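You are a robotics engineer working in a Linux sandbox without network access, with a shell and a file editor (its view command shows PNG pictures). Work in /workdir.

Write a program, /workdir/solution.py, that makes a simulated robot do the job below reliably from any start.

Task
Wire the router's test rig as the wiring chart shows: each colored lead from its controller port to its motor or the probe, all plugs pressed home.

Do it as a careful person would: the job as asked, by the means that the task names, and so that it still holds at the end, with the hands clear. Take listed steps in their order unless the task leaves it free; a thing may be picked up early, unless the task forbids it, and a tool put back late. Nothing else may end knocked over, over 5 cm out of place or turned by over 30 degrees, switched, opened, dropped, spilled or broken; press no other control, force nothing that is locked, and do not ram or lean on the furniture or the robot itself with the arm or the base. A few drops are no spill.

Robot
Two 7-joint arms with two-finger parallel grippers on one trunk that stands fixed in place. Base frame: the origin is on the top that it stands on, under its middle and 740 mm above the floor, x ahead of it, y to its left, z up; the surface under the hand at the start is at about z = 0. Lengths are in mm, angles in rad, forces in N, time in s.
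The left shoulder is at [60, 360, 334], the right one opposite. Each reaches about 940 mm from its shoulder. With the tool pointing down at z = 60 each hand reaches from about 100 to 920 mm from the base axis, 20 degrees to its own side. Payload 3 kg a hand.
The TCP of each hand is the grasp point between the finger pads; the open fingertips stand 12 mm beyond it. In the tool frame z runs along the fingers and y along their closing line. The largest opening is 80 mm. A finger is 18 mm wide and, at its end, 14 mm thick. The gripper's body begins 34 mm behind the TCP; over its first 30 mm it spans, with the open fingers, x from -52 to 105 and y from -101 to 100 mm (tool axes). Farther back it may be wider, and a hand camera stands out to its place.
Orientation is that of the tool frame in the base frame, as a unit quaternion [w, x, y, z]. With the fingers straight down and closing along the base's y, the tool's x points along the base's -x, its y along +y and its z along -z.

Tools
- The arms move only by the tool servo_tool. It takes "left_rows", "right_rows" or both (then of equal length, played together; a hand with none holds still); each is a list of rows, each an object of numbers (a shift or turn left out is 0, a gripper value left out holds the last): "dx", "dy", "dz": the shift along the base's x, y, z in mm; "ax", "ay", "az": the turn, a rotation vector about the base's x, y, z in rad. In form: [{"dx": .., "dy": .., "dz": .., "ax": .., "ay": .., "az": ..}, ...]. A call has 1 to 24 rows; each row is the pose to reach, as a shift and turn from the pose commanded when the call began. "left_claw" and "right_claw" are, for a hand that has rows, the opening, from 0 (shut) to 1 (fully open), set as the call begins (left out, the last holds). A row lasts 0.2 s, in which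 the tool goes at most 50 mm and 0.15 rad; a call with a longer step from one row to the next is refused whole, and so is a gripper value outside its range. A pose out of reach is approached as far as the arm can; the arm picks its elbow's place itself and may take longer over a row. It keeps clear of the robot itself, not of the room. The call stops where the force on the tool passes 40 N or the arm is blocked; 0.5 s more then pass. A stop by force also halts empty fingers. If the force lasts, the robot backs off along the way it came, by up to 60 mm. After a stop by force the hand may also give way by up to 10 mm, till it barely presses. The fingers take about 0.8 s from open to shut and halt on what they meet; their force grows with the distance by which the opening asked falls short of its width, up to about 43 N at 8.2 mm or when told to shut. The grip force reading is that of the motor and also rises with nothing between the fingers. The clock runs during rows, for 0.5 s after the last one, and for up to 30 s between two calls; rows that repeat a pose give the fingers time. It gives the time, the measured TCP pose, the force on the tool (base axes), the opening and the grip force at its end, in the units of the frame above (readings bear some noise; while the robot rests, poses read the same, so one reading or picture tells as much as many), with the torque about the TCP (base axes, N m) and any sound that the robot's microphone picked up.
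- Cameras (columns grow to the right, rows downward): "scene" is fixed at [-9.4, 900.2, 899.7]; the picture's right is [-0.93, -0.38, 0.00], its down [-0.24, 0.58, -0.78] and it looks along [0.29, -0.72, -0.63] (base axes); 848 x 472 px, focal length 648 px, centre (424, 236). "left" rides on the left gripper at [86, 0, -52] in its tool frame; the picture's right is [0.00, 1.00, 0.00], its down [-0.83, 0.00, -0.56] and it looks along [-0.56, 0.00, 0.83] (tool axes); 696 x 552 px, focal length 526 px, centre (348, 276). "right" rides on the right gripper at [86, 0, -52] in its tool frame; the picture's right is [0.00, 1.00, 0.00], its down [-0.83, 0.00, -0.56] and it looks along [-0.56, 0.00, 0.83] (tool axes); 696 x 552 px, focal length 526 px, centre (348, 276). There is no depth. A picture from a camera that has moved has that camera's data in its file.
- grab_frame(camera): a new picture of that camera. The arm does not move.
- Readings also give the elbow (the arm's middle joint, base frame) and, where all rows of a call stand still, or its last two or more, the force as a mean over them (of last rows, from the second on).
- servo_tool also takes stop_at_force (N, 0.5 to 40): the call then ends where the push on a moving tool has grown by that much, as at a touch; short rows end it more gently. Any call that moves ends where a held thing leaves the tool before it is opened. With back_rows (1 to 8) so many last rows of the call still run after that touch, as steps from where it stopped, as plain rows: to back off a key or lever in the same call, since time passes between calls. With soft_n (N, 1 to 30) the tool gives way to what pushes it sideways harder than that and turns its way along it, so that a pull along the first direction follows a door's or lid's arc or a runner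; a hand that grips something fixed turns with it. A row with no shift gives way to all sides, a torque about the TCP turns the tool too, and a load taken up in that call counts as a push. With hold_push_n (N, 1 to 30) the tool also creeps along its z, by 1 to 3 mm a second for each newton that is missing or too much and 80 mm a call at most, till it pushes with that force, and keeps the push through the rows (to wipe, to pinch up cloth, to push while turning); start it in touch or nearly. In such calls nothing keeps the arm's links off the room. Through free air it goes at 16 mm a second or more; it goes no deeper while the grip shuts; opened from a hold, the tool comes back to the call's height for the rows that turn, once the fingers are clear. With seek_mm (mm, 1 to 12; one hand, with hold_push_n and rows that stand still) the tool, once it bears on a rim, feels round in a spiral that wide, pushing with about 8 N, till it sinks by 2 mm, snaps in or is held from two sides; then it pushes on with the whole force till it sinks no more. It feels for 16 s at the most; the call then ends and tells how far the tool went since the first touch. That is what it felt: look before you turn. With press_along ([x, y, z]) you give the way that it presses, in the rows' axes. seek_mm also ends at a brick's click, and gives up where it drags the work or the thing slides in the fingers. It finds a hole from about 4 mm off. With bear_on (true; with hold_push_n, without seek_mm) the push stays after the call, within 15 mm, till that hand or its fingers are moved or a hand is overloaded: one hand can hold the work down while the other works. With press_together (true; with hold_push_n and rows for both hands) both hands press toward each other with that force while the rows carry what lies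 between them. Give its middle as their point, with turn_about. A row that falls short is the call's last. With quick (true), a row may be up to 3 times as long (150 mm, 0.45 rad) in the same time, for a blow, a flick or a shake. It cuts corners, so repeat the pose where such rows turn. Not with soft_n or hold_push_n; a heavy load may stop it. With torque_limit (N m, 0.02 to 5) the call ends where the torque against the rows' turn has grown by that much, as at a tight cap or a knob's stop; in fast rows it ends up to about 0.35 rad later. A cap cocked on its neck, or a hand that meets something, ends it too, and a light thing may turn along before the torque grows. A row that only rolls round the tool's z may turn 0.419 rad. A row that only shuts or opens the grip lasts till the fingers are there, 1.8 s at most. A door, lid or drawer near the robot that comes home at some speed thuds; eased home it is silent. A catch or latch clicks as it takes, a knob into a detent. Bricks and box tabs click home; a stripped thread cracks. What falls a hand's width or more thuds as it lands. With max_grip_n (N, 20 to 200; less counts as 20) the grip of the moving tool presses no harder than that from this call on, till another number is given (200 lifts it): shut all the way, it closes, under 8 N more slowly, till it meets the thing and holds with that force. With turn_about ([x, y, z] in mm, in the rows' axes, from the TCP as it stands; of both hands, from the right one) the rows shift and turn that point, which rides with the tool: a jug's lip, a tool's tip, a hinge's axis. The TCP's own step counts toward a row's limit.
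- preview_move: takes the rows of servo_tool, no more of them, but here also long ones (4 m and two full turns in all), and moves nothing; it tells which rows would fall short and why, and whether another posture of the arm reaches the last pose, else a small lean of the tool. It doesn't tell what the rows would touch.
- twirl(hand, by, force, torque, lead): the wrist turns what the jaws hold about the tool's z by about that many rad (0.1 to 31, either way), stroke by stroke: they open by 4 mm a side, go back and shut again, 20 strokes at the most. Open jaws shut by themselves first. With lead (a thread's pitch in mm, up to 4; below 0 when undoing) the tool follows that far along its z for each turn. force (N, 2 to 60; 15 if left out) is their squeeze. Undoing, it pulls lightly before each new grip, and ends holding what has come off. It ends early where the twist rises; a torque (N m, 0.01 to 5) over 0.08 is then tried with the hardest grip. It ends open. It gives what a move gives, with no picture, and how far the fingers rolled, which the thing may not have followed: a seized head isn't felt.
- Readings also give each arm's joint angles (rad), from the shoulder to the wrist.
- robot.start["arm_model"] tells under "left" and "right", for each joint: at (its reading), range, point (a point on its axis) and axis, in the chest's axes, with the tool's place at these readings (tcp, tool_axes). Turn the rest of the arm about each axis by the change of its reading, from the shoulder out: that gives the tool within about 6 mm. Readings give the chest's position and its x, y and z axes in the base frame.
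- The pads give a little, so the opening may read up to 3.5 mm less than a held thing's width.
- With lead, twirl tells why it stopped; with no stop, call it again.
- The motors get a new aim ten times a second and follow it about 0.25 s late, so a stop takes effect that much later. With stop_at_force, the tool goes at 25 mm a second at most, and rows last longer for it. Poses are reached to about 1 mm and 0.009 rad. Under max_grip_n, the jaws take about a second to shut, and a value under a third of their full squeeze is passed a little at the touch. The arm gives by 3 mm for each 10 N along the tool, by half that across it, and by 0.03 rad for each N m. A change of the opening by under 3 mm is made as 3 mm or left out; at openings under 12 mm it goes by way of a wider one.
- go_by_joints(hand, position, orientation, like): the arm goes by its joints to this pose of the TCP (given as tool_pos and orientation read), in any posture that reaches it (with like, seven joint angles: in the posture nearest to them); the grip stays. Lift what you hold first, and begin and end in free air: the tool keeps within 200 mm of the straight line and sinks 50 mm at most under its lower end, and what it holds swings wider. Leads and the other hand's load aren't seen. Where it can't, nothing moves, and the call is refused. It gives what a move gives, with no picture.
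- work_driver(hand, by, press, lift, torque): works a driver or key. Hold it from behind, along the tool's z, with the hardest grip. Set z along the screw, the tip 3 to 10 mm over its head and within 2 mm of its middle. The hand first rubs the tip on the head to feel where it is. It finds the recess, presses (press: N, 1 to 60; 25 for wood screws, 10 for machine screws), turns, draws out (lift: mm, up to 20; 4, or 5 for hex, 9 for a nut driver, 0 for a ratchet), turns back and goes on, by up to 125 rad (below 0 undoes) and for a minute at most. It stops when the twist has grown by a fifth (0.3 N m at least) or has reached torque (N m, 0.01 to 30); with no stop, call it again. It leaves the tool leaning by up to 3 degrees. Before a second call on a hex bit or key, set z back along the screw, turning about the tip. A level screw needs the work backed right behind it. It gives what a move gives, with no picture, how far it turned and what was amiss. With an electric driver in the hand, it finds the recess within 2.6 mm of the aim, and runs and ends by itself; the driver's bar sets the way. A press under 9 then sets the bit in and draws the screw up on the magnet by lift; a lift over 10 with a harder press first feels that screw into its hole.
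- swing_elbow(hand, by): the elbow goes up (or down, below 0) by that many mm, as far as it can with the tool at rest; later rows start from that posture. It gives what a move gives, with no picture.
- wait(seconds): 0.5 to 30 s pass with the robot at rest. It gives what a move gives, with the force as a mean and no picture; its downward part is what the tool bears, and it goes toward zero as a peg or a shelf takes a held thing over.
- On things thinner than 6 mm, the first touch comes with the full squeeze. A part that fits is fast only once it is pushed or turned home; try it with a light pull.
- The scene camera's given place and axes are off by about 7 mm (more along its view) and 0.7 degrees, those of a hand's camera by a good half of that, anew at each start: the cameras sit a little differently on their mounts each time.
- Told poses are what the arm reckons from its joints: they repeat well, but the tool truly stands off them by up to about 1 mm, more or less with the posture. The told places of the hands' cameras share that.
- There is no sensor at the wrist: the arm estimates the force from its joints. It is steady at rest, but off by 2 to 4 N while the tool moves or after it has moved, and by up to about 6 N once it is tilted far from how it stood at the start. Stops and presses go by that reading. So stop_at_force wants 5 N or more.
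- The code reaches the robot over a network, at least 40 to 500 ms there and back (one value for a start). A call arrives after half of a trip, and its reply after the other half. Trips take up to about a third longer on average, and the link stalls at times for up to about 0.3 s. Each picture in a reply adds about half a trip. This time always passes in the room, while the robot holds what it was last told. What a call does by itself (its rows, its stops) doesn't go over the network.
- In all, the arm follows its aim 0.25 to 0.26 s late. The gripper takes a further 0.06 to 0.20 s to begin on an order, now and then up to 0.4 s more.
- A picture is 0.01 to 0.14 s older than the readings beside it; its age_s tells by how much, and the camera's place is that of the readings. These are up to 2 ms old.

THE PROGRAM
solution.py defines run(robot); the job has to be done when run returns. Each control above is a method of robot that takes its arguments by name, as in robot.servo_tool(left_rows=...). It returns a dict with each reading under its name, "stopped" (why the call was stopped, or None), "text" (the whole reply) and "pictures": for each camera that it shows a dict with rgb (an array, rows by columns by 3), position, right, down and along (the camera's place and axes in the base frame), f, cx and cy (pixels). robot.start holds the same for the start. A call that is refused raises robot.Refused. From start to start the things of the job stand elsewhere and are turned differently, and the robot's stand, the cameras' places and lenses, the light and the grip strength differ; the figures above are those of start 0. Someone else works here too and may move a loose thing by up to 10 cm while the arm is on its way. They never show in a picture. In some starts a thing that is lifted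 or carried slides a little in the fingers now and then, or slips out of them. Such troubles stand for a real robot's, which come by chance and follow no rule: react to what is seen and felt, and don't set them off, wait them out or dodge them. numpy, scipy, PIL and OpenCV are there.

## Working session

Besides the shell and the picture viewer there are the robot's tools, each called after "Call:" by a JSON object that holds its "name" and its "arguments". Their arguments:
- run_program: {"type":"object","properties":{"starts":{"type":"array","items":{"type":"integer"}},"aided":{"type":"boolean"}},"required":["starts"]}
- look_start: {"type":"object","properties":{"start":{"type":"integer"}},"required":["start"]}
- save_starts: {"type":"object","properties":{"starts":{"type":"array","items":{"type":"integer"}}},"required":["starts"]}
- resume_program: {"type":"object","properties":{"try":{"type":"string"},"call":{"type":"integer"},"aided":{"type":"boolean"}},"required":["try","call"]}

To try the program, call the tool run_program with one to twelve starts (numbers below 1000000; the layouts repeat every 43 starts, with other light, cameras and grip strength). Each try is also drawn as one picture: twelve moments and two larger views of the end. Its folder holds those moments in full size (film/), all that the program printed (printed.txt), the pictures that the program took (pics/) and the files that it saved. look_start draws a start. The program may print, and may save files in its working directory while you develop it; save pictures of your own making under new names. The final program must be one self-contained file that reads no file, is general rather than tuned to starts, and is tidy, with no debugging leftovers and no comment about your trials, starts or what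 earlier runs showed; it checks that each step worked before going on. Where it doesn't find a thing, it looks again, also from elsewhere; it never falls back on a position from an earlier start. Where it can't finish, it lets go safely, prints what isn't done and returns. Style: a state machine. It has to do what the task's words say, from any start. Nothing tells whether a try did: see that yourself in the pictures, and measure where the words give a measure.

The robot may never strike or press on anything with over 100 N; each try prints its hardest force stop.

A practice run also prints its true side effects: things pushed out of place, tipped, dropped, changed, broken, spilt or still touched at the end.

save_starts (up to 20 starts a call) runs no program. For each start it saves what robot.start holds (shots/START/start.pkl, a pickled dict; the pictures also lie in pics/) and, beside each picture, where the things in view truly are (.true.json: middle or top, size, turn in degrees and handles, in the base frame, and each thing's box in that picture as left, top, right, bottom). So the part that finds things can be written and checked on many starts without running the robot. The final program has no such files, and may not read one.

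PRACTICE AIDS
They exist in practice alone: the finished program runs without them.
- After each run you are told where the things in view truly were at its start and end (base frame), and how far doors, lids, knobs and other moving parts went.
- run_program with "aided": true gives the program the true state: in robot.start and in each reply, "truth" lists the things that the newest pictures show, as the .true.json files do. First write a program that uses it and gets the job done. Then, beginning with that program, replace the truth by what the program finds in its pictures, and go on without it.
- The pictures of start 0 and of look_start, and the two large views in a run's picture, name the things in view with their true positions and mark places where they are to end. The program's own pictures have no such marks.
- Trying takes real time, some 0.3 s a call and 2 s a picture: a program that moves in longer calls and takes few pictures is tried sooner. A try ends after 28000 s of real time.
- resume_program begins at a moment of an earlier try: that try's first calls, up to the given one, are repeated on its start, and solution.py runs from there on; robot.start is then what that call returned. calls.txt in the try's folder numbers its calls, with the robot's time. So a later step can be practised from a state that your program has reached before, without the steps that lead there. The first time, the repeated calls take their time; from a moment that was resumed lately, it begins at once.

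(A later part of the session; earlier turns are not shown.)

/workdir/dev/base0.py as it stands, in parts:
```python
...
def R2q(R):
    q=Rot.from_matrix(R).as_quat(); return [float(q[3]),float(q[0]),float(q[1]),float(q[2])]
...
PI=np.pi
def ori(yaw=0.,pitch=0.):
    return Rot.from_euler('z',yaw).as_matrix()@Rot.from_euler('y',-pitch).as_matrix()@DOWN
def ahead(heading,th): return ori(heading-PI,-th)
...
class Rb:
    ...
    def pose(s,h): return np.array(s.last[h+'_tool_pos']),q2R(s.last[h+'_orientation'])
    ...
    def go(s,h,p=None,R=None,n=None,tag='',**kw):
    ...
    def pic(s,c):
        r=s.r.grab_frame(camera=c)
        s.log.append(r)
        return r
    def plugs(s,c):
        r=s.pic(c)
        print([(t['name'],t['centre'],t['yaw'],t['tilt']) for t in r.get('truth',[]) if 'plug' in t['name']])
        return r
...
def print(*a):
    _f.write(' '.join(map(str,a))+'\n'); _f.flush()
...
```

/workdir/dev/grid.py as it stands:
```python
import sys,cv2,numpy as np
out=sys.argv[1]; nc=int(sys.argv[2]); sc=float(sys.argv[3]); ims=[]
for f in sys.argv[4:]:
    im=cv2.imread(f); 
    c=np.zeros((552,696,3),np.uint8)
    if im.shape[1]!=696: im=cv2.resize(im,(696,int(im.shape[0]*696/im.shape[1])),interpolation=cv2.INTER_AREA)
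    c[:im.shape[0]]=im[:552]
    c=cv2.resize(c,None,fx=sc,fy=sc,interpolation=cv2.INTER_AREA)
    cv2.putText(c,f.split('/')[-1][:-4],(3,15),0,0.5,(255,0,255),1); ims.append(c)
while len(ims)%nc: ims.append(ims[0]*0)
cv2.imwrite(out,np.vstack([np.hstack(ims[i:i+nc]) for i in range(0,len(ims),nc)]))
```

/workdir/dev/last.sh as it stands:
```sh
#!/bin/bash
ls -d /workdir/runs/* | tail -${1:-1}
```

View /workdir/dev/g.png

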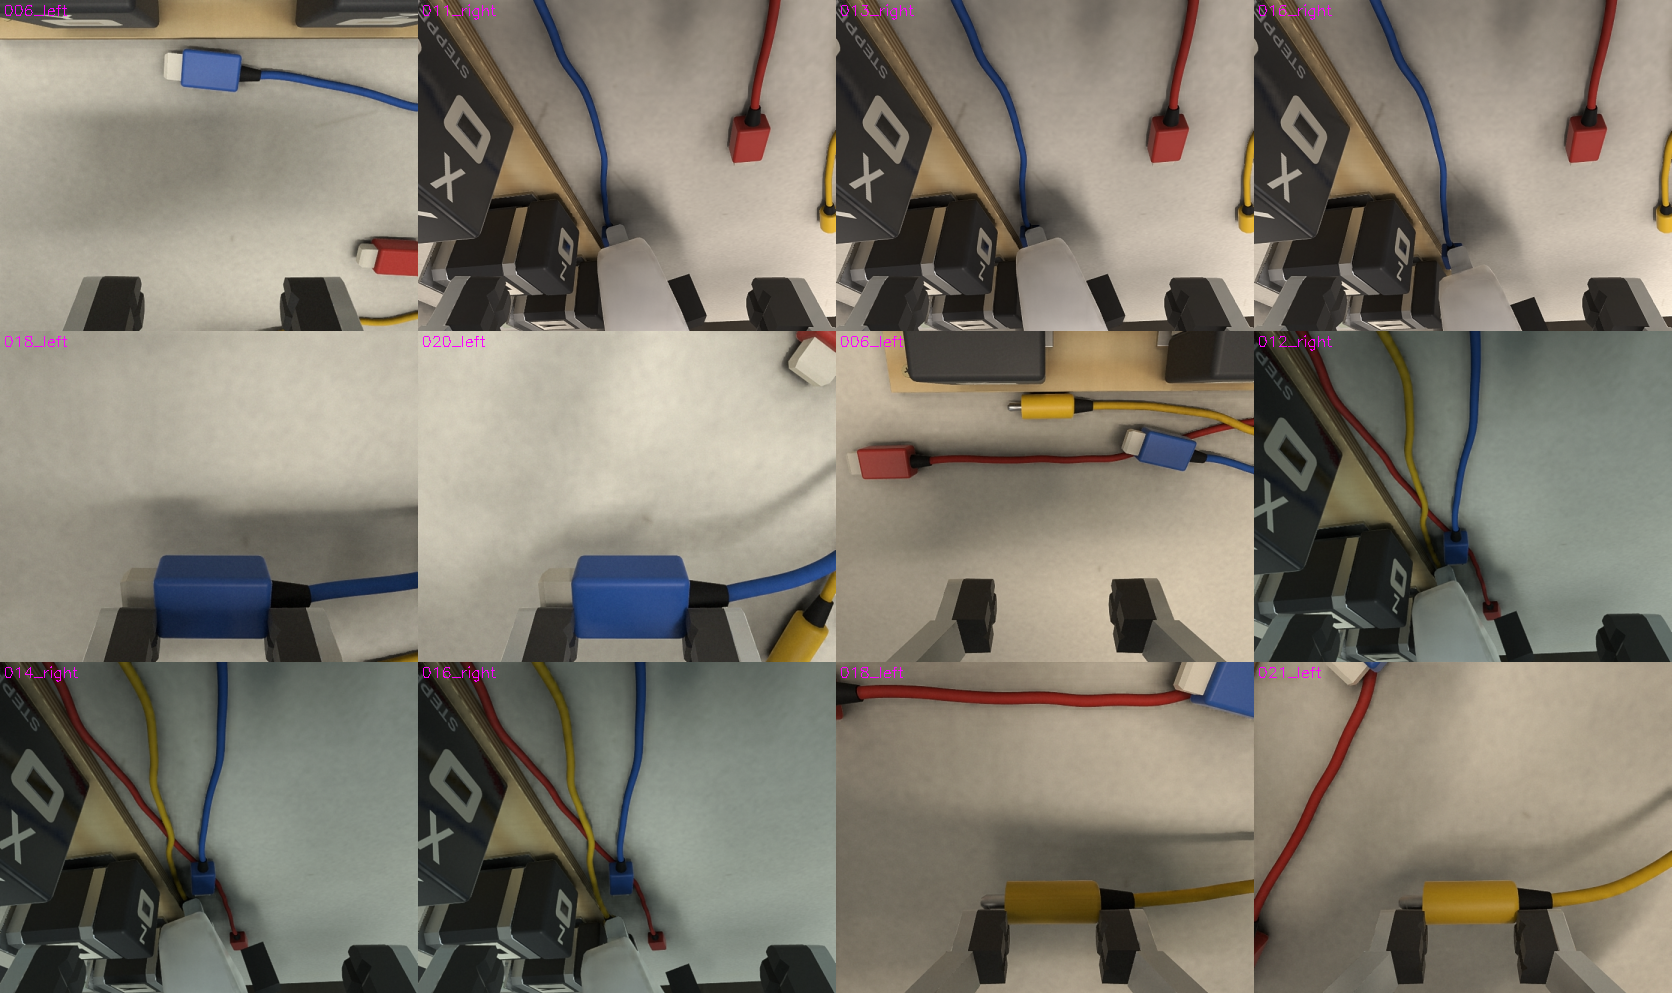

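```bash
cd /workdir && cat dev/base0.py - > solution.py <<'E'
def path(b,h,poses):
    p0,R0=b.cmd[h]
    return [dict(zip(['dx','dy','dz','ax','ay','az'],map(float,np.r_[np.array(p)-p0,Rot.from_matrix(R@R0.T).as_rotvec()]))) for p,R in poses]
def run(robot):
    b=Rb(robot)
    b.go('right',[400,-400,380],ori(0,0)); b.go('left',[400,400,380],ori(0,0))
    for h,s in (('left',1),('right',-1)):
        R=Rot.from_euler('x',-s*0.3).as_matrix()@ahead(0,0.3)
        t=time.time()
        r=robot.go_by_joints(hand=h,position=[400,s*400,380],orientation=R2q(R),like=[-0.1,-0.5,0,2.4,0,1,-3.2]); b.last=r; b.cmd[h]=b.pose(h)
        print(time.time()-t,r['t'],r[h+'_joint angles'],r[h+'_elbow'],r[h+'_tool_pos'],r['text'][-200:])
    b.plugs('left');b.plugs('right');b.pic('scene')
    h='left'
    for name,hd,th in (('side',PI/2,0.15),('pinch',0,0.15),('pinchback',0,-0.3),('side-',PI/2,-0.1)):
        t=time.time(); print(name)
        for x in (340,300,260,220,180):
            line=''
            for y in (100,150,200,250,300,350,400,450,500):
                R=ahead(hd,th)
                ps=[([400,y,250],R),([x,y,130],R),([x,y,15],R),([x,y,70],R),([400,y/2,70],ahead(hd/2,th)),([400,0,54],ahead(0,0.15)),([455,0,54],ahead(0,0.15))]
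                r=robot.preview_move(left_rows=path(b,h,ps))
                m=r.get('left hand would fall short')
                line+=' %-8s'%('ok' if not m else m[4]+('B' if 'body' in m else 'J' if 'joint' in m else '?')+('a' if 'another' in m else '')+m.split('short by ')[-1].split('.')[0])
                if m and x==220 and y==350: print(m)
            print(x,line)
        print(time.time()-t)
E
```

```text
(no output)
```

Call:
{"name": "run_program", "arguments": {"starts": [3], "aided": true}}

```text
start 3: the program ran to its end; ended at 59 s after 187 calls; force stops 0; side effects: none; picture: runs/011_start3/film.png
truly, at the start (base frame, mm): green lead middle [204.0, 124.0, 3.0]; green plug middle [212.0, 432.0, 8.0], turned -1.0 degrees; yellow lead middle [318.0, 160.0, 3.0]; yellow plug middle [344.0, 467.0, 7.0], turned -5.0 degrees; red lead middle [370.0, -58.0, 3.0]; red plug middle [354.0, 250.0, 8.0], turned 3.0 degrees; red plug middle [387.0, -365.0, 8.0], turned -177.0 degrees; blue lead middle [417.0, 56.0, 3.0]; blue plug middle [387.0, 362.0, 8.0], turned 6.0 degrees; blue plug middle [448.0, -251.0, 8.0], turned -174.0 degrees; wiring chart middle [719.0, 22.0, 133.0], turned -90.0 degrees
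truly, at the end (base frame, mm): green lead middle [204.0, 124.0, 3.0]; green plug middle [212.0, 432.0, 8.0], turned -1.0 degrees; green plug middle [197.0, -184.0, 8.0], turned 179.0 degrees; yellow lead middle [318.0, 160.0, 3.0]; yellow plug middle [344.0, 467.0, 7.0], turned -5.0 degrees; yellow plug middle [293.0, -146.0, 7.0], turned 175.0 degrees; red lead middle [370.0, -58.0, 3.0]; red plug middle [354.0, 250.0, 8.0], turned 3.0 degrees; red plug middle [387.0, -365.0, 8.0], turned -177.0 degrees; blue lead middle [417.0, 56.0, 3.0]; blue plug middle [387.0, 362.0, 8.0], turned 6.0 degrees; blue plug middle [448.0, -251.0, 8.0], turned -174.0 degrees
```

```bash
cd /workdir; D=$(dev/last.sh); cat $D/log.txt | cut -c1-330;  python3 dev/grid.py dev/g.png 3 0.8 $(ls $D/pics/*.png | grep -v 000_ | head -6)
```

```text
 r 3.1 [ 399.9 -399.4  379.5] e [-0.1  0.6 -0.5] r [ 1.  0. -2.] F [0.2, 0.0, -1.2] w 80.1 0.0  
 l 4.3 [399.6 400.1 379.7] e [-0.4  0.1 -0.3] r [-2. -2. -2.] F [0.7, -1.0, -0.6] w 80.1 0.1  
3.402942419052124 9.4 [0.204, -0.923, -0.426, 2.765, -0.021, 0.976, -3.194] [-135.9, 434.9, 583.9] [400.0, 400.6, 380.1] joint angles: [0.051, -0.689, -0.14, 2.578, -0.091, 1.25, -0.028]
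right_elbow: [-76.8, -379.0, 630.0]
chest position: [0.0, -0.1, 334.2]
chest axes: [[1.0, 0.0, 0.0], [0.0, 1.0, 0.0], [0.0, 0.0, 1.0]]
5.356412887573242 15.4 [0.168, -0.911, -0.393, 2.765, 0.019, 0.976, -3.232] [-134.9, -424.8, 588.1] [400.1, -400.3, 380.2] int angles: [0.168, -0.911, -0.393, 2.765, 0.019, 0.976, -3.232]
right_elbow: [-134.9, -424.8, 588.1]
chest position: [0.0, -0.1, 334.2]
chest axes: [[1.0, 0.0, 0.0], [0.0, 1.0, 0.0], [0.0, 0.0, 1.0]]
[('green plug', [212.0, 432.0, 8.0], -1.0, 90), ('green plug', [197.0, -184.0, 8.0], 179.0, 90), ('yellow plug', [344.0, 467.0, 7.0], -5.0, 90), ('yellow plug', [293.0, -146.0, 7.0], 175.0, 90), ('red plug', [354.0, 250.0, 8.0], 3.0, 90), ('red plug', [387.0, -365.0, 8.0], -177.0, 90), ('blue plug', [387.0, 362.0, 8.0], 6.0, 90)
[('green plug', [212.0, 432.0, 8.0], -1.0, 90), ('green plug', [197.0, -184.0, 8.0], 179.0, 90), ('yellow plug', [344.0, 467.0, 7.0], -5.0, 90), ('yellow plug', [293.0, -146.0, 7.0], 175.0, 90), ('red plug', [354.0, 250.0, 8.0], 3.0, 90), ('red plug', [387.0, -365.0, 8.0], -177.0, 90), ('blue plug', [387.0, 362.0, 8.0], 6.0, 90)
side
340  ok       ok       ok       ok       ok       ok       ok       ok       ok      
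300  ok       ok       ok       ok       2Ja10    2Ba38    2Ba45    2Ba39    ok      
260  ok       ok       ok       2Ja19    2Ja58    2Ba79    2Ba84    2Ba78    2Ja45   
row 2, 3, 4, 5, 6, 7 (row 2: the arm would meet the robot's body; short by 115.0 mm and 0.0 rad; another posture of the arm reaches the last pose)
220  ok       ok       2Ja12    2Ja61    2Ba95    2Ba115   2Ba127   2Ba114   2Ja84   
180  ok       ok       2Ja53    2Ja99    2Ba131   2Ba149   2Ba164   2Ba149   2Ba134  
36.12163949012756
pinch
340  ok       ok       ok       3Ja65    2Ba38    2Ba49    2Ba46    2Ba26    3Ba76   
300  ok       ok       3Ba14    2Ja36    2Ba79    2Ba87    2Ba84    2Ba71    2Ba44   
260  ok       ok       2Ja43    2Ja78    2Ba112   2Ba120   2Ba118   2Ba107   2Ba82   
row 2, 3, 4, 5, 6 (row 2: the arm would meet the robot's body; short by 153.0 mm and 0.0 rad; another posture of the arm reaches the last pose)
220  ok       2Ja22    2Ja83    2Ba130   2Ba146   2Ba153   2Ba151   2Ba139   2Ba118  
180  ok       2Ja68    2Ja120   2Ba164   2Ba181   2Ba188   2Ba185   2Ba175   2Ba153  
46.32909870147705
pinchback
340  ok       ok       ok       ok       ok       ok       ok       ok       ok      
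300  ok       ok       ok       ok       ok       ok       ok       ok       ok      
260  ok       ok       ok       3Ja36    ok       2Ba14    2Ba10    3Ba101   ok      
row 2, 3, 4, 5 (row 2: the arm would meet the robot's body; short by 53.0 mm and 0.0 rad; another posture of the arm reaches the last pose)
220  ok       ok       ok       2Ja5     2Ja43    2Ba53    2Ba49    2Ba38    2Ba15   
180  ok       ok       2Ja14    2Ja47    2Ba84    2Ba87    2Ba85    2Ba73    2Ba52   
33.37387013435364
side-
340  ok       ok       ok       ok       ok       ok       ok       ok       ok      
300  ok       ok       ok       2Ba5     2Ba28    2Ba36    2Ba21    ok       ok      
260  ok       ok       2Ja21    2Ja53    2Ba72    2Ba81    2Ba68    2Ja42    3Ja115  
row 2, 3, 4, 5 (row 2: the arm would meet the robot's body; short by 119.0 mm and 0.0 rad; another posture of the arm reaches the last pose)
220  ok       2Ja19    2Ja63    2Ja92    2Ja107   2Ba119   2Ba108   2Ja77    2Ja49   
180  ok       2Ja60    2Ja101   2Ba129   2Ba144   2Ba155   2Ba149   2Ja115   2Ja83   
43.96013331413269
```

View /workdir/dev/g.png

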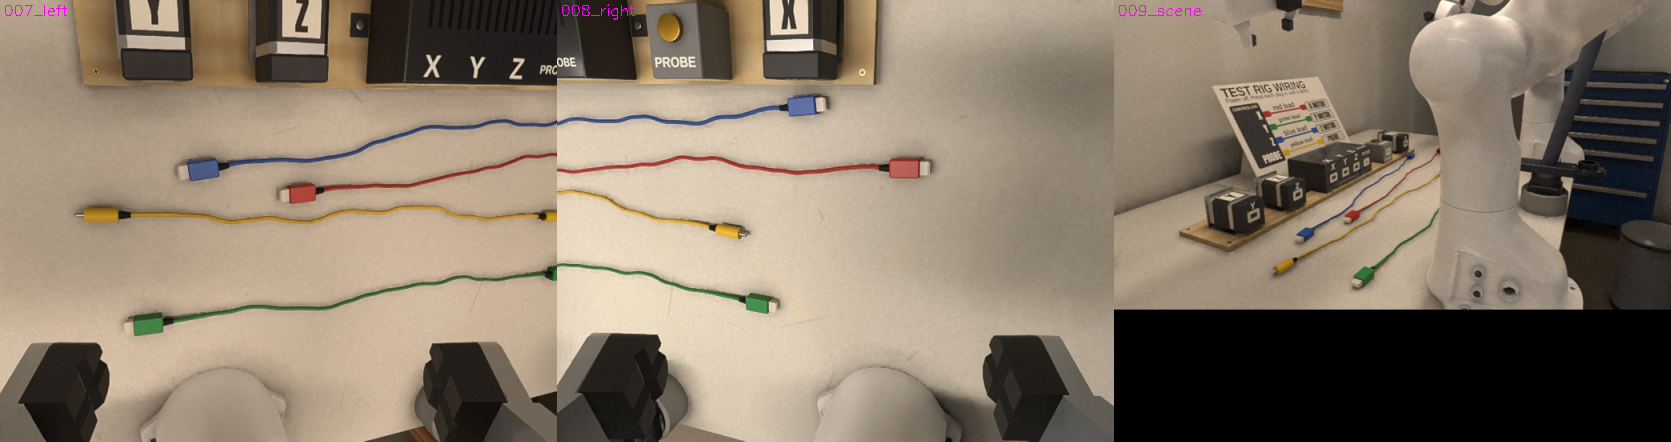

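```bash
cd /workdir
mkdir -p dev/src && cat > dev/src/a_head.py <<'E'
"""Wire the router's test rig: each lead from its controller port to its motor or the probe.

Both hand cameras are first calibrated on the sockets' white rims, which also locates the sockets.
Then one plug after the other is found, gripped by its sides, measured in the hand and pressed home.
A plug that lies where the hand has no room for that grip is first moved to a free place.
Lengths are in mm, angles in rad, forces in N; poses are in the base frame.
"""
import itertools
from dataclasses import dataclass, field

import cv2
import numpy as np
from scipy.ndimage import map_coordinates
from scipy.optimize import least_squares
from scipy.spatial.transform import Rotation

CHART = {"red": "X", "green": "Y", "blue": "Z", "yellow": "PROBE"}
HANDS = {"left": 1, "right": -1}
UP = np.array([0.0, 0.0, 1.0])

# The rig. Depths count from the plane of the sockets.
SOCKET_HEIGHT = 46.0
RIM = np.array([28.9, 21.2])
BOARD_LEDGE, BOARD_HEIGHT, BOARD_DEPTH = 5.0, 15.0, 125.0
CONTROLLER_TOP, DEVICE_TOP = 88.0, 78.0

# The plugs, measured from the middle of the colored body.
BODY_LENGTH, FLAT_WIDTH, BODY_HEIGHT = 31.0, 20.0, 15.0
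NOSE_TIP, TAIL_END = 27.0, 28.0
SEATED_DEPTH = 17.0
LEAD_SPAN = 600.0


def unit(v):
    return np.asarray(v, float) / np.linalg.norm(v, axis=-1, keepdims=True)


def turn(axis, angle):
    return Rotation.from_rotvec(unit(axis) * angle).as_matrix()


def rotvec(matrix):
    return Rotation.from_matrix(matrix).as_rotvec()


def wrap(angle):
    return (angle + np.pi) % (2 * np.pi) - np.pi


def level(heading):
    return np.array([np.cos(heading), np.sin(heading), 0.0])


def tool_axes(heading, lean):
    """Fingers down, the camera on the side of `heading`, the fingertips leaning that way by `lean`."""
    return turn(UP, heading) @ turn([0, 1, 0], -lean) @ np.diag([1.0, -1.0, -1.0])


E
cat > dev/src/b_camera.py <<'E'
# ---------------------------------------------------------------- cameras

class View:
    """A picture with its camera's pose; `mount` is that camera's error (shift in mm, turn in mrad)."""

    def __init__(self, picture, mount=np.zeros(6)):
        self.picture = picture
        self.rgb = np.asarray(picture["rgb"])
        self.focal = picture["f"]
        self.centre = np.array([picture["cx"], picture["cy"]])
        told = np.column_stack([picture["right"], picture["down"], picture["along"]])
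        self.position = np.array(picture["position"]) + told @ mount[:3]
        self.axes = told @ Rotation.from_rotvec(mount[3:] / 1000).as_matrix()

    def project(self, points):
        local = (np.asarray(points) - self.position) @ self.axes
        return self.centre + self.focal * local[..., :2] / np.maximum(local[..., 2:], 1.0)

    def rays(self, pixels):
        flat = (np.asarray(pixels) - self.centre) / self.focal
        return np.concatenate([flat, np.ones(flat.shape[:-1] + (1,))], -1) @ self.axes.T

    def on_plane(self, pixels, point, normal):
        rays = self.rays(pixels)
        return self.position + rays * (((point - self.position) @ normal) / (rays @ normal))[..., None]

    def at_height(self, pixels, z):
        return self.on_plane(pixels, z * UP, UP)

    def shows(self, points, margin=0):
        pixels = self.project(points)
        return np.all((pixels > margin) & (pixels < np.array(self.rgb.shape[1::-1]) - margin), -1)


def sample(image, pixels, order=1):
    return map_coordinates(image, [pixels[..., 1] - 0.5, pixels[..., 0] - 0.5], order=order, mode="nearest")


def falling_edges(image, pixels, normals, reach):
    """Offsets along `normals` at which `image` falls most steeply, and by how much it falls there."""
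    steps = np.arange(-reach - 2, reach + 2.01, 0.5)
    profile = sample(image, pixels[:, None] + steps[None, :, None] * normals[:, None])
    slope = -np.gradient(profile, axis=1)
    peak = slope[:, 4:-4].argmax(1) + 4
    top = slope[np.arange(len(peak)), peak]
    near = np.abs(steps[None] - steps[peak][:, None]) < 2.1
    weight = np.clip(slope - 0.35 * top[:, None], 0, None) * near + 1e-9 * near
    return (weight * steps).sum(1) / weight.sum(1), (slope * near).sum(1)


E
cat > dev/src/c_rig.py <<'E'
# ---------------------------------------------------------------- the rig

@dataclass
class Socket:
    label: str
    on_controller: bool
    point: np.ndarray
    filled: bool = False

    @property
    def name(self):
        if self.on_controller:
            return f"the controller's {self.label} port"
        return "the probe" if self.label == "PROBE" else f"the {self.label} motor"


def find_rims(view):
    """The white socket rims in a view: rough middle, points on the four edges and the side of each."""
    grey = view.rgb.astype(np.float32).mean(2)
    smooth = cv2.GaussianBlur(grey, (0, 0), 0.7)
    ahead = np.array([1.0, 0.0, 0.0])
    rims = []
    for threshold in range(45, 225, 12):
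        contours, tree = cv2.findContours((smooth > threshold).astype(np.uint8), cv2.RETR_CCOMP,
                                          cv2.CHAIN_APPROX_NONE)
        for contour, links in zip(contours, tree[0] if contours else []):
            if links[3] >= 0 or links[2] < 0 or not 50 < len(contour) < 900:
                continue
            pixels = contour[:, 0] + 0.5
            rays = unit(view.rays(pixels))
            if rays[:, 0].min() < 0.2 or rays[:, 2].max() > -0.2:
                continue
            middle = view.at_height(pixels.mean(0), SOCKET_HEIGHT)
            outline = view.on_plane(pixels, middle, ahead)
            size = np.ptp(outline[:, 1:], axis=0)
            middle = (outline.max(0) + outline.min(0)) / 2
            if (np.abs(size / RIM - 1).max() < 0.2 and view.shows(outline, 6).all()
                    and cv2.contourArea(outline[:, 1:].astype(np.float32)) > 0.88 * size.prod()
                    and all(np.linalg.norm(middle - rim[0]) > 15 for rim in rims)):
                rims.append((middle, *rim_edges(view, grey, middle, size)))
    return rims


def rim_edges(view, grey, middle, size):
    run = np.linspace(-1, 1, 8)[:, None]
    sides = np.repeat([[1, 0], [-1, 0], [0, 1], [0, -1]], len(run), axis=0).astype(float)
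    along = np.abs(sides[:, ::-1])
    points = middle + np.pad(sides * size / 2 + along * np.tile(run, (4, 1)) * (size / 2 - 4.5), ((0, 0), (1, 0)))
    pixels = view.project(points)
    normals = unit(view.project(points + np.pad(along, ((0, 0), (1, 0)))) - pixels)[:, ::-1] * [1, -1]
    outward = view.project(points + np.pad(sides, ((0, 0), (1, 0)))) - pixels
    normals *= np.sign((outward * normals).sum(1))[:, None]
    return pixels + falling_edges(grey, pixels, normals, 3)[0][:, None] * normals, sides


def read_label(view, point, across):
    """How well each label fits the socket at `point`: a round hole is a probe's, the others bear a letter."""
    grey = view.rgb.astype(np.float32).mean(2)

    def patch(height, half_width, half_height):
        u, v = np.meshgrid(np.linspace(half_width, -half_width, 40), np.linspace(half_height, -half_height, 40))
        return sample(grey, view.project(point + u[..., None] * across + (v[..., None] + height) * UP))

    face = patch(0, 12, 3)
    beside_hole = (face[:, 9:12].mean() + face[:, 28:31].mean()) / 2
    if beside_hole > (face[15:25, 18:22].mean() + face[:, :2].mean()) / 2:
        return {"PROBE": 1.0}
    strokes = {"X": [(0, 0, 1, 1), (1, 0, 0, 1)],
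               "Y": [(0, 0, 0.5, 0.55), (1, 0, 0.5, 0.55), (0.5, 0.55, 0.5, 1)],
               "Z": [(0, 0, 1, 0), (1, 0, 0, 1), (0, 1, 1, 1)]}
    scores = dict.fromkeys(strokes, 0.0)
    for height, half in itertools.product(np.arange(18, 31, 1.0), (7.0, 8.0, 9.0, 10.0)):
        seen = patch(height, 0.9 * half, half).astype(np.float32)
        for letter, lines in strokes.items():
            drawn = np.zeros((40, 40), np.float32)
            for x0, y0, x1, y1 in (6 + 27 * np.array(lines)).round().astype(int).tolist():
                cv2.line(drawn, (x0, y0), (x1, y1), 1.0, 4)
            scores[letter] = max(scores[letter], float(cv2.matchTemplate(seen, drawn, cv2.TM_CCOEFF_NORMED)[0, 0]))
    return scores


class Rig:
    """The sockets and the errors of the hand cameras, fitted together to views from several poses."""

    def __init__(self, shots):
        seen = [(hand, picture, rim) for hand, picture in shots for rim in find_rims(View(picture))]
        self.sockets, self.mounts = [], {hand: np.zeros(6) for hand in HANDS}
        if len(seen) < 8:
            return
        face = np.median([rim[0][0] for _, _, rim in seen])
        seen = sorted((s for s in seen if abs(s[2][0][0] - face) < 45), key=lambda s: s[2][0][1])
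        places = np.array([rim[0][1] for _, _, rim in seen])
        groups = np.concatenate([[0], np.cumsum(np.diff(places) > 20)])
        guess = np.concatenate([np.zeros(12), [face, SOCKET_HEIGHT, 0, 0],
                                [places[groups == g].mean() for g in range(groups[-1] + 1)]])
        fit = least_squares(self.misfit, guess, args=(seen, groups), loss="soft_l1", f_scale=0.3, max_nfev=40).x
        misfit = self.misfit(fit, seen, groups)[:32 * len(seen)].reshape(len(seen), -1)
        good = np.sqrt((misfit ** 2).mean(1)) < 1.0
        seen, groups = [s for s, keep in zip(seen, good) if keep], groups[good]
        if len(seen) < 8:
            return
        fit = least_squares(self.misfit, fit, args=(seen, groups), loss="soft_l1", f_scale=0.3, max_nfev=20).x
        self.mounts = {"left": fit[:6], "right": fit[6:12]}
        self.origin, self.heading = np.array([fit[12], 0.0, 0.0]), fit[14] / 1000
        self.axes = turn(UP, self.heading)
        self.sightings = {hand: len({id(p) for h, p, _ in seen if h == hand}) for hand in HANDS}
        points = {g: self.origin + fit[16 + g] * self.axes[:, 1] + fit[13] * UP for g in set(groups)}
        for g, point in points.items():
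            votes = {}
            for hand, picture, _ in (s for s, group in zip(seen, groups) if group == g):
                for label, score in read_label(View(picture, self.mounts[hand]), point, self.axes[:, 1]).items():
                    votes[label] = votes.get(label, 0) + score ** 4
            in_row = sum(np.linalg.norm(point - other) < 70 for other in points.values()) > 1
            self.sockets.append(Socket(max(votes, key=votes.get), in_row, point))

    @staticmethod
    def misfit(x, seen, groups):
        axes = turn(UP, x[14] / 1000)
        errors = []
        for (hand, picture, (_, pixels, sides)), group in zip(seen, groups):
            view = View(picture, x[:6] if hand == "left" else x[6:12])
            middle = np.array([x[12], 0, x[13]]) + x[16 + group] * axes[:, 1]
            local = (view.on_plane(pixels, middle, axes[:, 0]) - middle) @ axes[:, 1:]
            sight = middle - view.position
            foreshortening = np.where(sides[:, 0] != 0, 1.0, np.hypot(*unit(sight)[:2]))
            scale = view.focal / np.linalg.norm(sight) * foreshortening
            errors.append(((local * sides).sum(1) - np.abs(sides) @ RIM / 2) * scale - x[15])
        return np.concatenate(errors + [x[:12] / 30, [x[13] - SOCKET_HEIGHT]])

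    @property
    def complete(self):
        found = sorted((s.label, s.on_controller) for s in self.sockets)
        wanted = sorted(itertools.product(CHART.values(), (False, True)))
        return found == wanted and min(self.sightings.values()) >= 4

    def socket(self, color, on_controller):
        return next(s for s in self.sockets if s.label == CHART[color] and s.on_controller == on_controller)

    def local(self, points):
        """Depth behind the sockets' plane, place along the rig, height."""
        return (np.asarray(points) - self.origin) @ self.axes


E
cat > dev/src/e_arm.py <<'E'
# ---------------------------------------------------------------- arms

class Arm:
    """One arm: straight moves through waypoints, each a (position, axes) pair, and its camera."""

    def __init__(self, robot, hand):
        self.robot, self.hand, self.side = robot, hand, HANDS[hand]
        self.mount = np.zeros(6)
        self.home = (np.array([415.0, 400.0 * self.side, 380.0]),
                     turn([1, 0, 0], -0.3 * self.side) @ tool_axes(0, 0.25))
        self.home_joints = [0.15, -0.8, -0.35, 2.7, 0.0, 1.0, -3.2]
        self.shoulder = (np.array(robot.start["chest position"])
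                         + np.array(robot.start["chest axes"]).T @ robot.start["arm_model"][hand]["point"][1])
        self.note(robot.start)

    def note(self, reply, aim=None):
        """Take over a reply's readings. Rows count from `self.aim`, the pose last commanded."""
        self.reply = reply
        w, x, y, z = reply[f"{self.hand}_orientation"]
        self.position = np.array(reply[f"{self.hand}_tool_pos"])
        self.axes = Rotation.from_quat([x, y, z, w]).as_matrix()
        self.force = np.array(reply[f"{self.hand}_contact_force"])
        self.width = reply[f"{self.hand}_grip_width"]
        self.joints = np.array(reply[f"{self.hand}_joint angles"])
        self.aim = aim if aim is not None and self.is_at(aim, 1.3, 0.012) else (self.position, self.axes)

    def is_at(self, pose, shift, angle):
        return (np.linalg.norm(self.position - pose[0]) < shift
                and np.linalg.norm(rotvec(self.axes @ pose[1].T)) < angle)

    def row(self, pose):
        values = np.concatenate([pose[0] - self.aim[0], rotvec(pose[1] @ self.aim[1].T)])
        return dict(zip(("dx", "dy", "dz", "ax", "ay", "az"), values.tolist()))

    def steps(self, waypoints, stride):
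        poses, (p0, r0) = [], self.aim
        for p1, r1 in waypoints:
            twist = rotvec(r1 @ r0.T)
            count = int(np.ceil(max(np.linalg.norm(p1 - p0) / stride, np.linalg.norm(twist) / 0.14, 0.5)))
            poses += [(p0 + (p1 - p0) * s, Rotation.from_rotvec(twist * s).as_matrix() @ r0)
                      for s in np.arange(1, count + 1) / count]
            p0, r0 = p1, r1
        return poses

    def servo(self, poses, opening=None, **options):
        if opening is not None:
            options[f"{self.hand}_claw"] = opening / 80
        self.note(self.robot.servo_tool(**{f"{self.hand}_rows": [self.row(p) for p in poses]}, **options), poses[-1])

    @property
    def hindered(self):
        return bool(self.reply["stopped"]) or any("out of reach" in key for key in self.reply)

    def move(self, waypoints, stride=45.0, **options):
        """Returns whether the arm got through unhindered."""
        poses = self.steps(waypoints, stride)
        for first in range(0, len(poses), 20):
            self.servo(poses[first:first + 20], **options)
            if self.hindered:
                return False
            if self.aim is not poses[min(first + 20, len(poses)) - 1] and first + 20 < len(poses):
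                self.aim = poses[first + 19]
        return True

    def shift(self, offset, **options):
        return self.move([(self.aim[0] + offset, self.aim[1])], **options)

    def grip(self, opening):
        self.servo([self.aim], opening)

    def can_follow(self, waypoints):
        try:
            reply = self.robot.preview_move(**{f"{self.hand}_rows": [self.row(p) for p in waypoints]})
        except self.robot.Refused:
            return False
        return "fall short" not in reply["text"]

    def go_by_joints(self, pose, like):
        x, y, z, w = Rotation.from_matrix(pose[1]).as_quat().tolist()
        try:
            self.note(self.robot.go_by_joints(hand=self.hand, position=pose[0].tolist(), orientation=[w, x, y, z],
                                              like=[float(j) for j in like]), pose)
        except self.robot.Refused:
            return False
        return self.is_at(pose, 10, 0.1)

    def look(self):
        return View(self.robot.grab_frame(camera=self.hand)["pictures"][self.hand], self.mount)


def move_together(robot, goals):
    """Move both arms at once, each straight to its pose."""
    count = max(len(arm.steps([pose], 45.0)) for arm, pose in goals)
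    starts = [arm.aim for arm, _ in goals]
    for first in range(0, count, 20):
        shares = np.arange(first + 1, min(first + 20, count) + 1) / count
        paths = [[(p0 + (p1 - p0) * s, Rotation.from_rotvec(rotvec(r1 @ r0.T) * s).as_matrix() @ r0) for s in shares]
                 for (p0, r0), (_, (p1, r1)) in zip(starts, goals)]
        reply = robot.servo_tool(**{f"{arm.hand}_rows": [arm.row(p) for p in path]
                                    for (arm, _), path in zip(goals, paths)})
        for (arm, _), path in zip(goals, paths):
            arm.note(reply, path[-1])
        if any(arm.hindered for arm, _ in goals):
            return False
    return True


E
cat > dev/devlog.py <<'E'

# ---- dev logging
import pickle as _pk, time as _time, builtins as _bi
np.set_printoptions(precision=2, suppress=True, linewidth=170)
_LOG = open('log.txt', 'w'); _SHOTS = []; _T0 = _time.time()
def log(*a):
    _LOG.write(' '.join(map(str, a)) + '\n'); _LOG.flush()
class Spy:
    def __init__(s, r): s.r = r; s.start = r.start; s.Refused = r.Refused; s.n = 0; s.last = r.start; s.truth = None; s.tag = ''
    def __getattr__(s, name):
        def f(**kw):
            s.n += 1
            try: r = getattr(s.r, name)(**kw)
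            except s.Refused as e:
                log('   #%d %s REFUSED %s' % (s.n, name, e)); raise
            if name == 'grab_frame':
                s.truth = r.get('truth'); c = kw['camera']
                p = dict(r['pictures'][c]); p['rgb'] = cv2.imencode('.png', np.asarray(p['rgb']))[1]
                rec = dict(n=s.n, cam=c, pic=p, truth=s.truth, tag=s.tag, state={k: v for k, v in s.last.items() if k.startswith(c + '_')})
                with open('shots.pkl', 'ab') as fh: _pk.dump(rec, fh)
                log('   #%d pic %s' % (s.n, c))
            elif name == 'preview_move': log('   #%d preview' % s.n, r['text'][:150])
            else:
                s.last = r
                ex = {k: v for k, v in r.items() if k not in ('t', 'chest position', 'chest axes', 'pictures', 'text', 'stopped', 'truth') and not k.startswith(('left_', 'right_', 'left joints', 'right joints', 'stopped in'))}
                for h in ('left', 'right'):
                    if h + '_rows' in kw or kw.get('hand') == h:
                        log('   #%d %s t=%s %s n=%d' % (s.n, name[:5], r['t'], h[0], len(kw.get(h + '_rows', []))), r[h + '_tool_pos'], 'F', r[h + '_contact_force'], 'w', r[h + '_grip_width'], 'j', np.round(r[h + '_joint angles'], 1).tolist(), {k: v for k, v in kw.items() if k in ('hold_push_n', 'seek_mm', 'stop_at_force')} or '', (r['stopped'] or '')[:110], ex or '')
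            return r
        return f
E
cat > dev/tail_collect.py <<'E'
CALIBRATION_POSES = [(385, 180, 220, 0.0, 0.1), (430, 270, 135, 0.0, 0.1), (420, 230, 135, 0.7, 0.0), (420, 200, 135, -0.7, 0.0),
                     (490, 230, 170, 0.0, -0.25), (430, 170, 200, -0.5, 0.0)]
def run(robot):
    robot = Spy(robot); t0=_time.time()
    arms = [Arm(robot, h) for h in HANDS]
    move_together(robot, [(a, (np.array([420., 230*a.side, max(340, a.position[2])]), a.axes)) for a in arms])
    shots = []
    for x, y, z, yaw, lean in CALIBRATION_POSES:
        move_together(robot, [(a, (np.array([x, y*a.side, z], float), tool_axes(np.pi + yaw*a.side, -lean))) for a in arms])
        shots += [(a.hand, a.look().picture) for a in arms]
    move_together(robot, [(a, (np.array([430., 300*a.side, 330]), tool_axes(np.pi - 1.6*a.side, 0))) for a in arms])
    move_together(robot, [(a, a.home) for a in arms])
    for a in arms: a.look()
    t=_time.time(); rig = Rig(shots)
    log(_time.time()-t, rig.complete, rig.mounts, rig.origin, rig.heading, [(s.label, s.on_controller, s.point.round(1)) for s in rig.sockets])
    log('real', t0, _time.time())
E
cat > dev/build.sh <<'E'
#!/bin/bash
cd /workdir
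cat dev/src/*.py > dev/core.py
if [ -n "$1" ]; then cat dev/core.py dev/devlog.py dev/tail_$1.py > solution.py; else cp dev/core.py solution.py; fi
python3 -m py_compile solution.py && echo built $(wc -l < solution.py)
E
chmod +x dev/build.sh; dev/build.sh collect
```

```text
built 404
```

Call:
{"name": "run_program", "arguments": {"starts": [41,10,22,34,19,5], "aided": true}}

```text
start 41: the program ran to its end; ended at 27 s after 23 calls; force stops 0; side effects: none; picture: runs/012_start41/film.png
truly, at the start (base frame, mm): green lead middle [241.0, 87.0, 3.0]; green plug middle [234.0, 395.0, 8.0], turned 1.0 degrees; green plug middle [248.0, -221.0, 8.0], turned -179.0 degrees; yellow lead middle [395.0, 164.0, 4.0]; yellow plug middle [444.0, 467.0, 7.0], turned -12.0 degrees; yellow plug middle [365.0, -140.0, 8.0], turned -177.0 degrees; red lead middle [427.0, -110.0, 37.0]; red plug middle [620.0, -134.0, 19.0], turned 176.0 degrees; red plug middle [321.0, -331.0, 8.0], turned 173.0 degrees; blue lead middle [400.0, 35.0, 4.0]; blue plug middle [447.0, 338.0, 8.0], turned -16.0 degrees; blue plug middle [376.0, -272.0, 8.0], turned 176.0 degrees; wiring chart middle [732.0, 33.0, 133.0], turned -89.0 degrees
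truly, at the end (base frame, mm): green lead middle [241.0, 87.0, 3.0]; green plug middle [234.0, 395.0, 8.0], turned 1.0 degrees; green plug middle [248.0, -221.0, 8.0], turned -179.0 degrees; yellow lead middle [395.0, 164.0, 4.0]; yellow plug middle [444.0, 467.0, 7.0], turned -12.0 degrees; yellow plug middle [365.0, -140.0, 8.0], turned -177.0 degrees; red lead middle [427.0, -110.0, 37.0]; red plug middle [620.0, -134.0, 19.0], turned 176.0 degrees; red plug middle [321.0, -331.0, 8.0], turned 173.0 degrees; blue lead middle [400.0, 35.0, 4.0]; blue plug middle [447.0, 338.0, 8.0], turned -16.0 degrees; blue plug middle [376.0, -272.0, 8.0], turned 176.0 degrees

start 10: the program ran to its end; ended at 21 s after 23 calls; force stops 0; side effects: none; picture: runs/012_start10/film.png
truly, at the start (base frame, mm): green lead middle [204.0, -76.0, 3.0]; green plug middle [203.0, 231.0, 8.0], turned 0.0 degrees; green plug middle [205.0, -385.0, 8.0], turned -180.0 degrees; yellow lead middle [429.0, -32.0, 4.0]; yellow plug middle [462.0, 274.0, 7.0], turned 1.0 degrees; yellow plug middle [397.0, -338.0, 7.0], turned 173.0 degrees; red lead middle [447.0, 74.0, 3.0]; red plug middle [427.0, 380.0, 8.0], turned 1.0 degrees; red plug middle [456.0, -232.0, 8.0], turned -177.0 degrees; blue lead middle [372.0, -100.0, 3.0]; blue plug middle [436.0, 201.0, 12.0], turned -14.0 degrees; blue plug middle [312.0, -403.0, 8.0], turned 168.0 degrees; wiring chart middle [716.0, 84.0, 133.0], turned -91.0 degrees; calculator middle [680.0, 530.0, 10.0], turned -102.0 degrees
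truly, at the end (base frame, mm): green lead middle [204.0, -76.0, 3.0]; green plug middle [203.0, 231.0, 8.0], turned 0.0 degrees; green plug middle [205.0, -385.0, 8.0], turned -180.0 degrees; yellow lead middle [429.0, -32.0, 4.0]; yellow plug middle [462.0, 274.0, 7.0], turned 1.0 degrees; yellow plug middle [397.0, -338.0, 7.0], turned 173.0 degrees; red lead middle [447.0, 74.0, 3.0]; red plug middle [427.0, 380.0, 8.0], turned 1.0 degrees; red plug middle [456.0, -232.0, 8.0], turned -177.0 degrees; blue lead middle [372.0, -100.0, 3.0]; blue plug middle [436.0, 201.0, 12.0], turned -14.0 degrees; blue plug middle [312.0, -403.0, 8.0], turned 168.0 degrees

start 22: the program ran to its end; ended at 21 s after 23 calls; force stops 0; side effects: none; picture: runs/012_start22/film.png
truly, at the start (base frame, mm): green lead middle [281.0, -144.0, 3.0]; green plug middle [258.0, 163.0, 8.0], turned 4.0 degrees; green plug middle [304.0, -451.0, 8.0], turned -176.0 degrees; yellow lead middle [407.0, 13.0, 5.0]; yellow plug middle [346.0, 313.0, 7.0], turned 9.0 degrees; yellow plug middle [452.0, -290.0, 7.0], turned -178.0 degrees; red lead middle [414.0, -73.0, 5.0]; red plug middle [459.0, 230.0, 8.0], turned -6.0 degrees; red plug middle [363.0, -373.0, 8.0], turned 177.0 degrees; blue lead middle [420.0, -67.0, 3.0]; blue plug middle [400.0, 239.0, 8.0], turned 1.0 degrees; blue plug middle [423.0, -373.0, 8.0], turned 174.0 degrees; wiring chart middle [721.0, -68.0, 133.0], turned -93.0 degrees
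truly, at the end (base frame, mm): green lead middle [281.0, -144.0, 3.0]; green plug middle [258.0, 163.0, 8.0], turned 4.0 degrees; green plug middle [304.0, -451.0, 8.0], turned -176.0 degrees; yellow lead middle [407.0, 13.0, 5.0]; yellow plug middle [346.0, 313.0, 7.0], turned 9.0 degrees; yellow plug middle [452.0, -290.0, 7.0], turned -178.0 degrees; red lead middle [414.0, -73.0, 5.0]; red plug middle [459.0, 230.0, 8.0], turned -6.0 degrees; red plug middle [363.0, -373.0, 8.0], turned 177.0 degrees; blue lead middle [420.0, -67.0, 3.0]; blue plug middle [400.0, 239.0, 8.0], turned 1.0 degrees; blue plug middle [423.0, -373.0, 8.0], turned 174.0 degrees

start 34: the program ran to its end; ended at 23 s after 23 calls; force stops 0; side effects: none; picture: runs/012_start34/film.png
truly, at the start (base frame, mm): green lead middle [208.0, 56.0, 3.0]; green plug middle [169.0, 362.0, 8.0], turned 7.0 degrees; green plug middle [247.0, -249.0, 8.0], turned -173.0 degrees; yellow lead middle [323.0, 132.0, 3.0]; yellow plug middle [373.0, 436.0, 7.0], turned -9.0 degrees; yellow plug middle [274.0, -172.0, 7.0], turned 171.0 degrees; red lead middle [397.0, -125.0, 3.0]; red plug middle [455.0, 177.0, 8.0], turned -10.0 degrees; red plug middle [341.0, -426.0, 8.0], turned 176.0 degrees; blue lead middle [390.0, -50.0, 4.0]; blue plug middle [413.0, 257.0, 8.0], turned -5.0 degrees; blue plug middle [397.0, -355.0, 8.0], turned -169.0 degrees; wiring chart middle [720.0, 54.0, 133.0], turned -93.0 degrees; insulating tape middle [690.0, -610.0, 10.0], turned -90.0 degrees
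truly, at the end (base frame, mm): green lead middle [208.0, 56.0, 3.0]; green plug middle [169.0, 362.0, 8.0], turned 7.0 degrees; green plug middle [247.0, -249.0, 8.0], turned -173.0 degrees; yellow lead middle [323.0, 132.0, 3.0]; yellow plug middle [373.0, 436.0, 7.0], turned -9.0 degrees; yellow plug middle [274.0, -172.0, 7.0], turned 171.0 degrees; red lead middle [397.0, -125.0, 3.0]; red plug middle [455.0, 177.0, 8.0], turned -10.0 degrees; red plug middle [341.0, -426.0, 8.0], turned 176.0 degrees; blue lead middle [390.0, -50.0, 4.0]; blue plug middle [413.0, 257.0, 8.0], turned -5.0 degrees; blue plug middle [397.0, -355.0, 8.0], turned -169.0 degrees

start 19: the program ran to its end; ended at 26 s after 23 calls; force stops 0; side effects: none; picture: runs/012_start19/film.png
truly, at the start (base frame, mm): green lead middle [329.0, -141.0, 3.0]; green plug middle [317.0, 167.0, 8.0], turned 3.0 degrees; green plug middle [339.0, -448.0, 8.0], turned -178.0 degrees; yellow lead middle [382.0, 4.0, 4.0]; yellow plug middle [373.0, 308.0, 7.0], turned 13.0 degrees; yellow plug middle [314.0, -293.0, 8.0], turned 159.0 degrees; red lead middle [343.0, -51.0, 3.0]; red plug middle [338.0, 256.0, 8.0], turned -2.0 degrees; red plug middle [357.0, -358.0, 8.0], turned -179.0 degrees; blue lead middle [450.0, 83.0, 3.0]; blue plug middle [444.0, 391.0, 8.0], turned 1.0 degrees; blue plug middle [456.0, -225.0, 8.0], turned -179.0 degrees; wiring chart middle [722.0, 71.0, 133.0], turned -89.0 degrees
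truly, at the end (base frame, mm): green lead middle [329.0, -141.0, 3.0]; green plug middle [317.0, 167.0, 8.0], turned 3.0 degrees; green plug middle [339.0, -448.0, 8.0], turned -178.0 degrees; yellow lead middle [382.0, 4.0, 4.0]; yellow plug middle [373.0, 308.0, 7.0], turned 13.0 degrees; yellow plug middle [314.0, -293.0, 8.0], turned 159.0 degrees; red lead middle [343.0, -51.0, 3.0]; red plug middle [338.0, 256.0, 8.0], turned -2.0 degrees; red plug middle [357.0, -358.0, 8.0], turned -179.0 degrees; blue lead middle [450.0, 83.0, 3.0]; blue plug middle [444.0, 391.0, 8.0], turned 1.0 degrees; blue plug middle [456.0, -225.0, 8.0], turned -179.0 degrees

start 5: the program ran to its end; ended at 30 s after 23 calls; force stops 0; side effects: none; picture: runs/012_start5/film.png
truly, at the start (base frame, mm): green lead middle [239.0, -182.0, 3.0]; green plug middle [240.0, 126.0, 8.0], turned 0.0 degrees; green plug middle [238.0, -490.0, 8.0], turned 180.0 degrees; yellow lead middle [326.0, 15.0, 4.0]; yellow plug middle [396.0, 311.0, 7.0], turned -19.0 degrees; yellow plug middle [275.0, -286.0, 7.0], turned 169.0 degrees; red lead middle [378.0, 69.0, 3.0]; red plug middle [333.0, 372.0, 8.0], turned 3.0 degrees; red plug middle [425.0, -234.0, 8.0], turned -172.0 degrees; blue lead middle [369.0, -59.0, 4.0]; blue plug middle [430.0, 242.0, 8.0], turned -11.0 degrees; blue plug middle [345.0, -365.0, 8.0], turned 180.0 degrees; wiring chart middle [711.0, -13.0, 133.0], turned -89.0 degrees; insulating tape middle [690.0, -610.0, 10.0], turned -90.0 degrees
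truly, at the end (base frame, mm): green lead middle [239.0, -182.0, 3.0]; green plug middle [240.0, 126.0, 8.0], turned 0.0 degrees; green plug middle [238.0, -490.0, 8.0], turned 180.0 degrees; yellow lead middle [326.0, 15.0, 4.0]; yellow plug middle [396.0, 311.0, 7.0], turned -19.0 degrees; yellow plug middle [275.0, -286.0, 7.0], turned 169.0 degrees; red lead middle [378.0, 69.0, 3.0]; red plug middle [333.0, 372.0, 8.0], turned 3.0 degrees; red plug middle [425.0, -234.0, 8.0], turned -172.0 degrees; blue lead middle [369.0, -59.0, 4.0]; blue plug middle [430.0, 242.0, 8.0], turned -11.0 degrees; blue plug middle [345.0, -365.0, 8.0], turned 180.0 degrees
```

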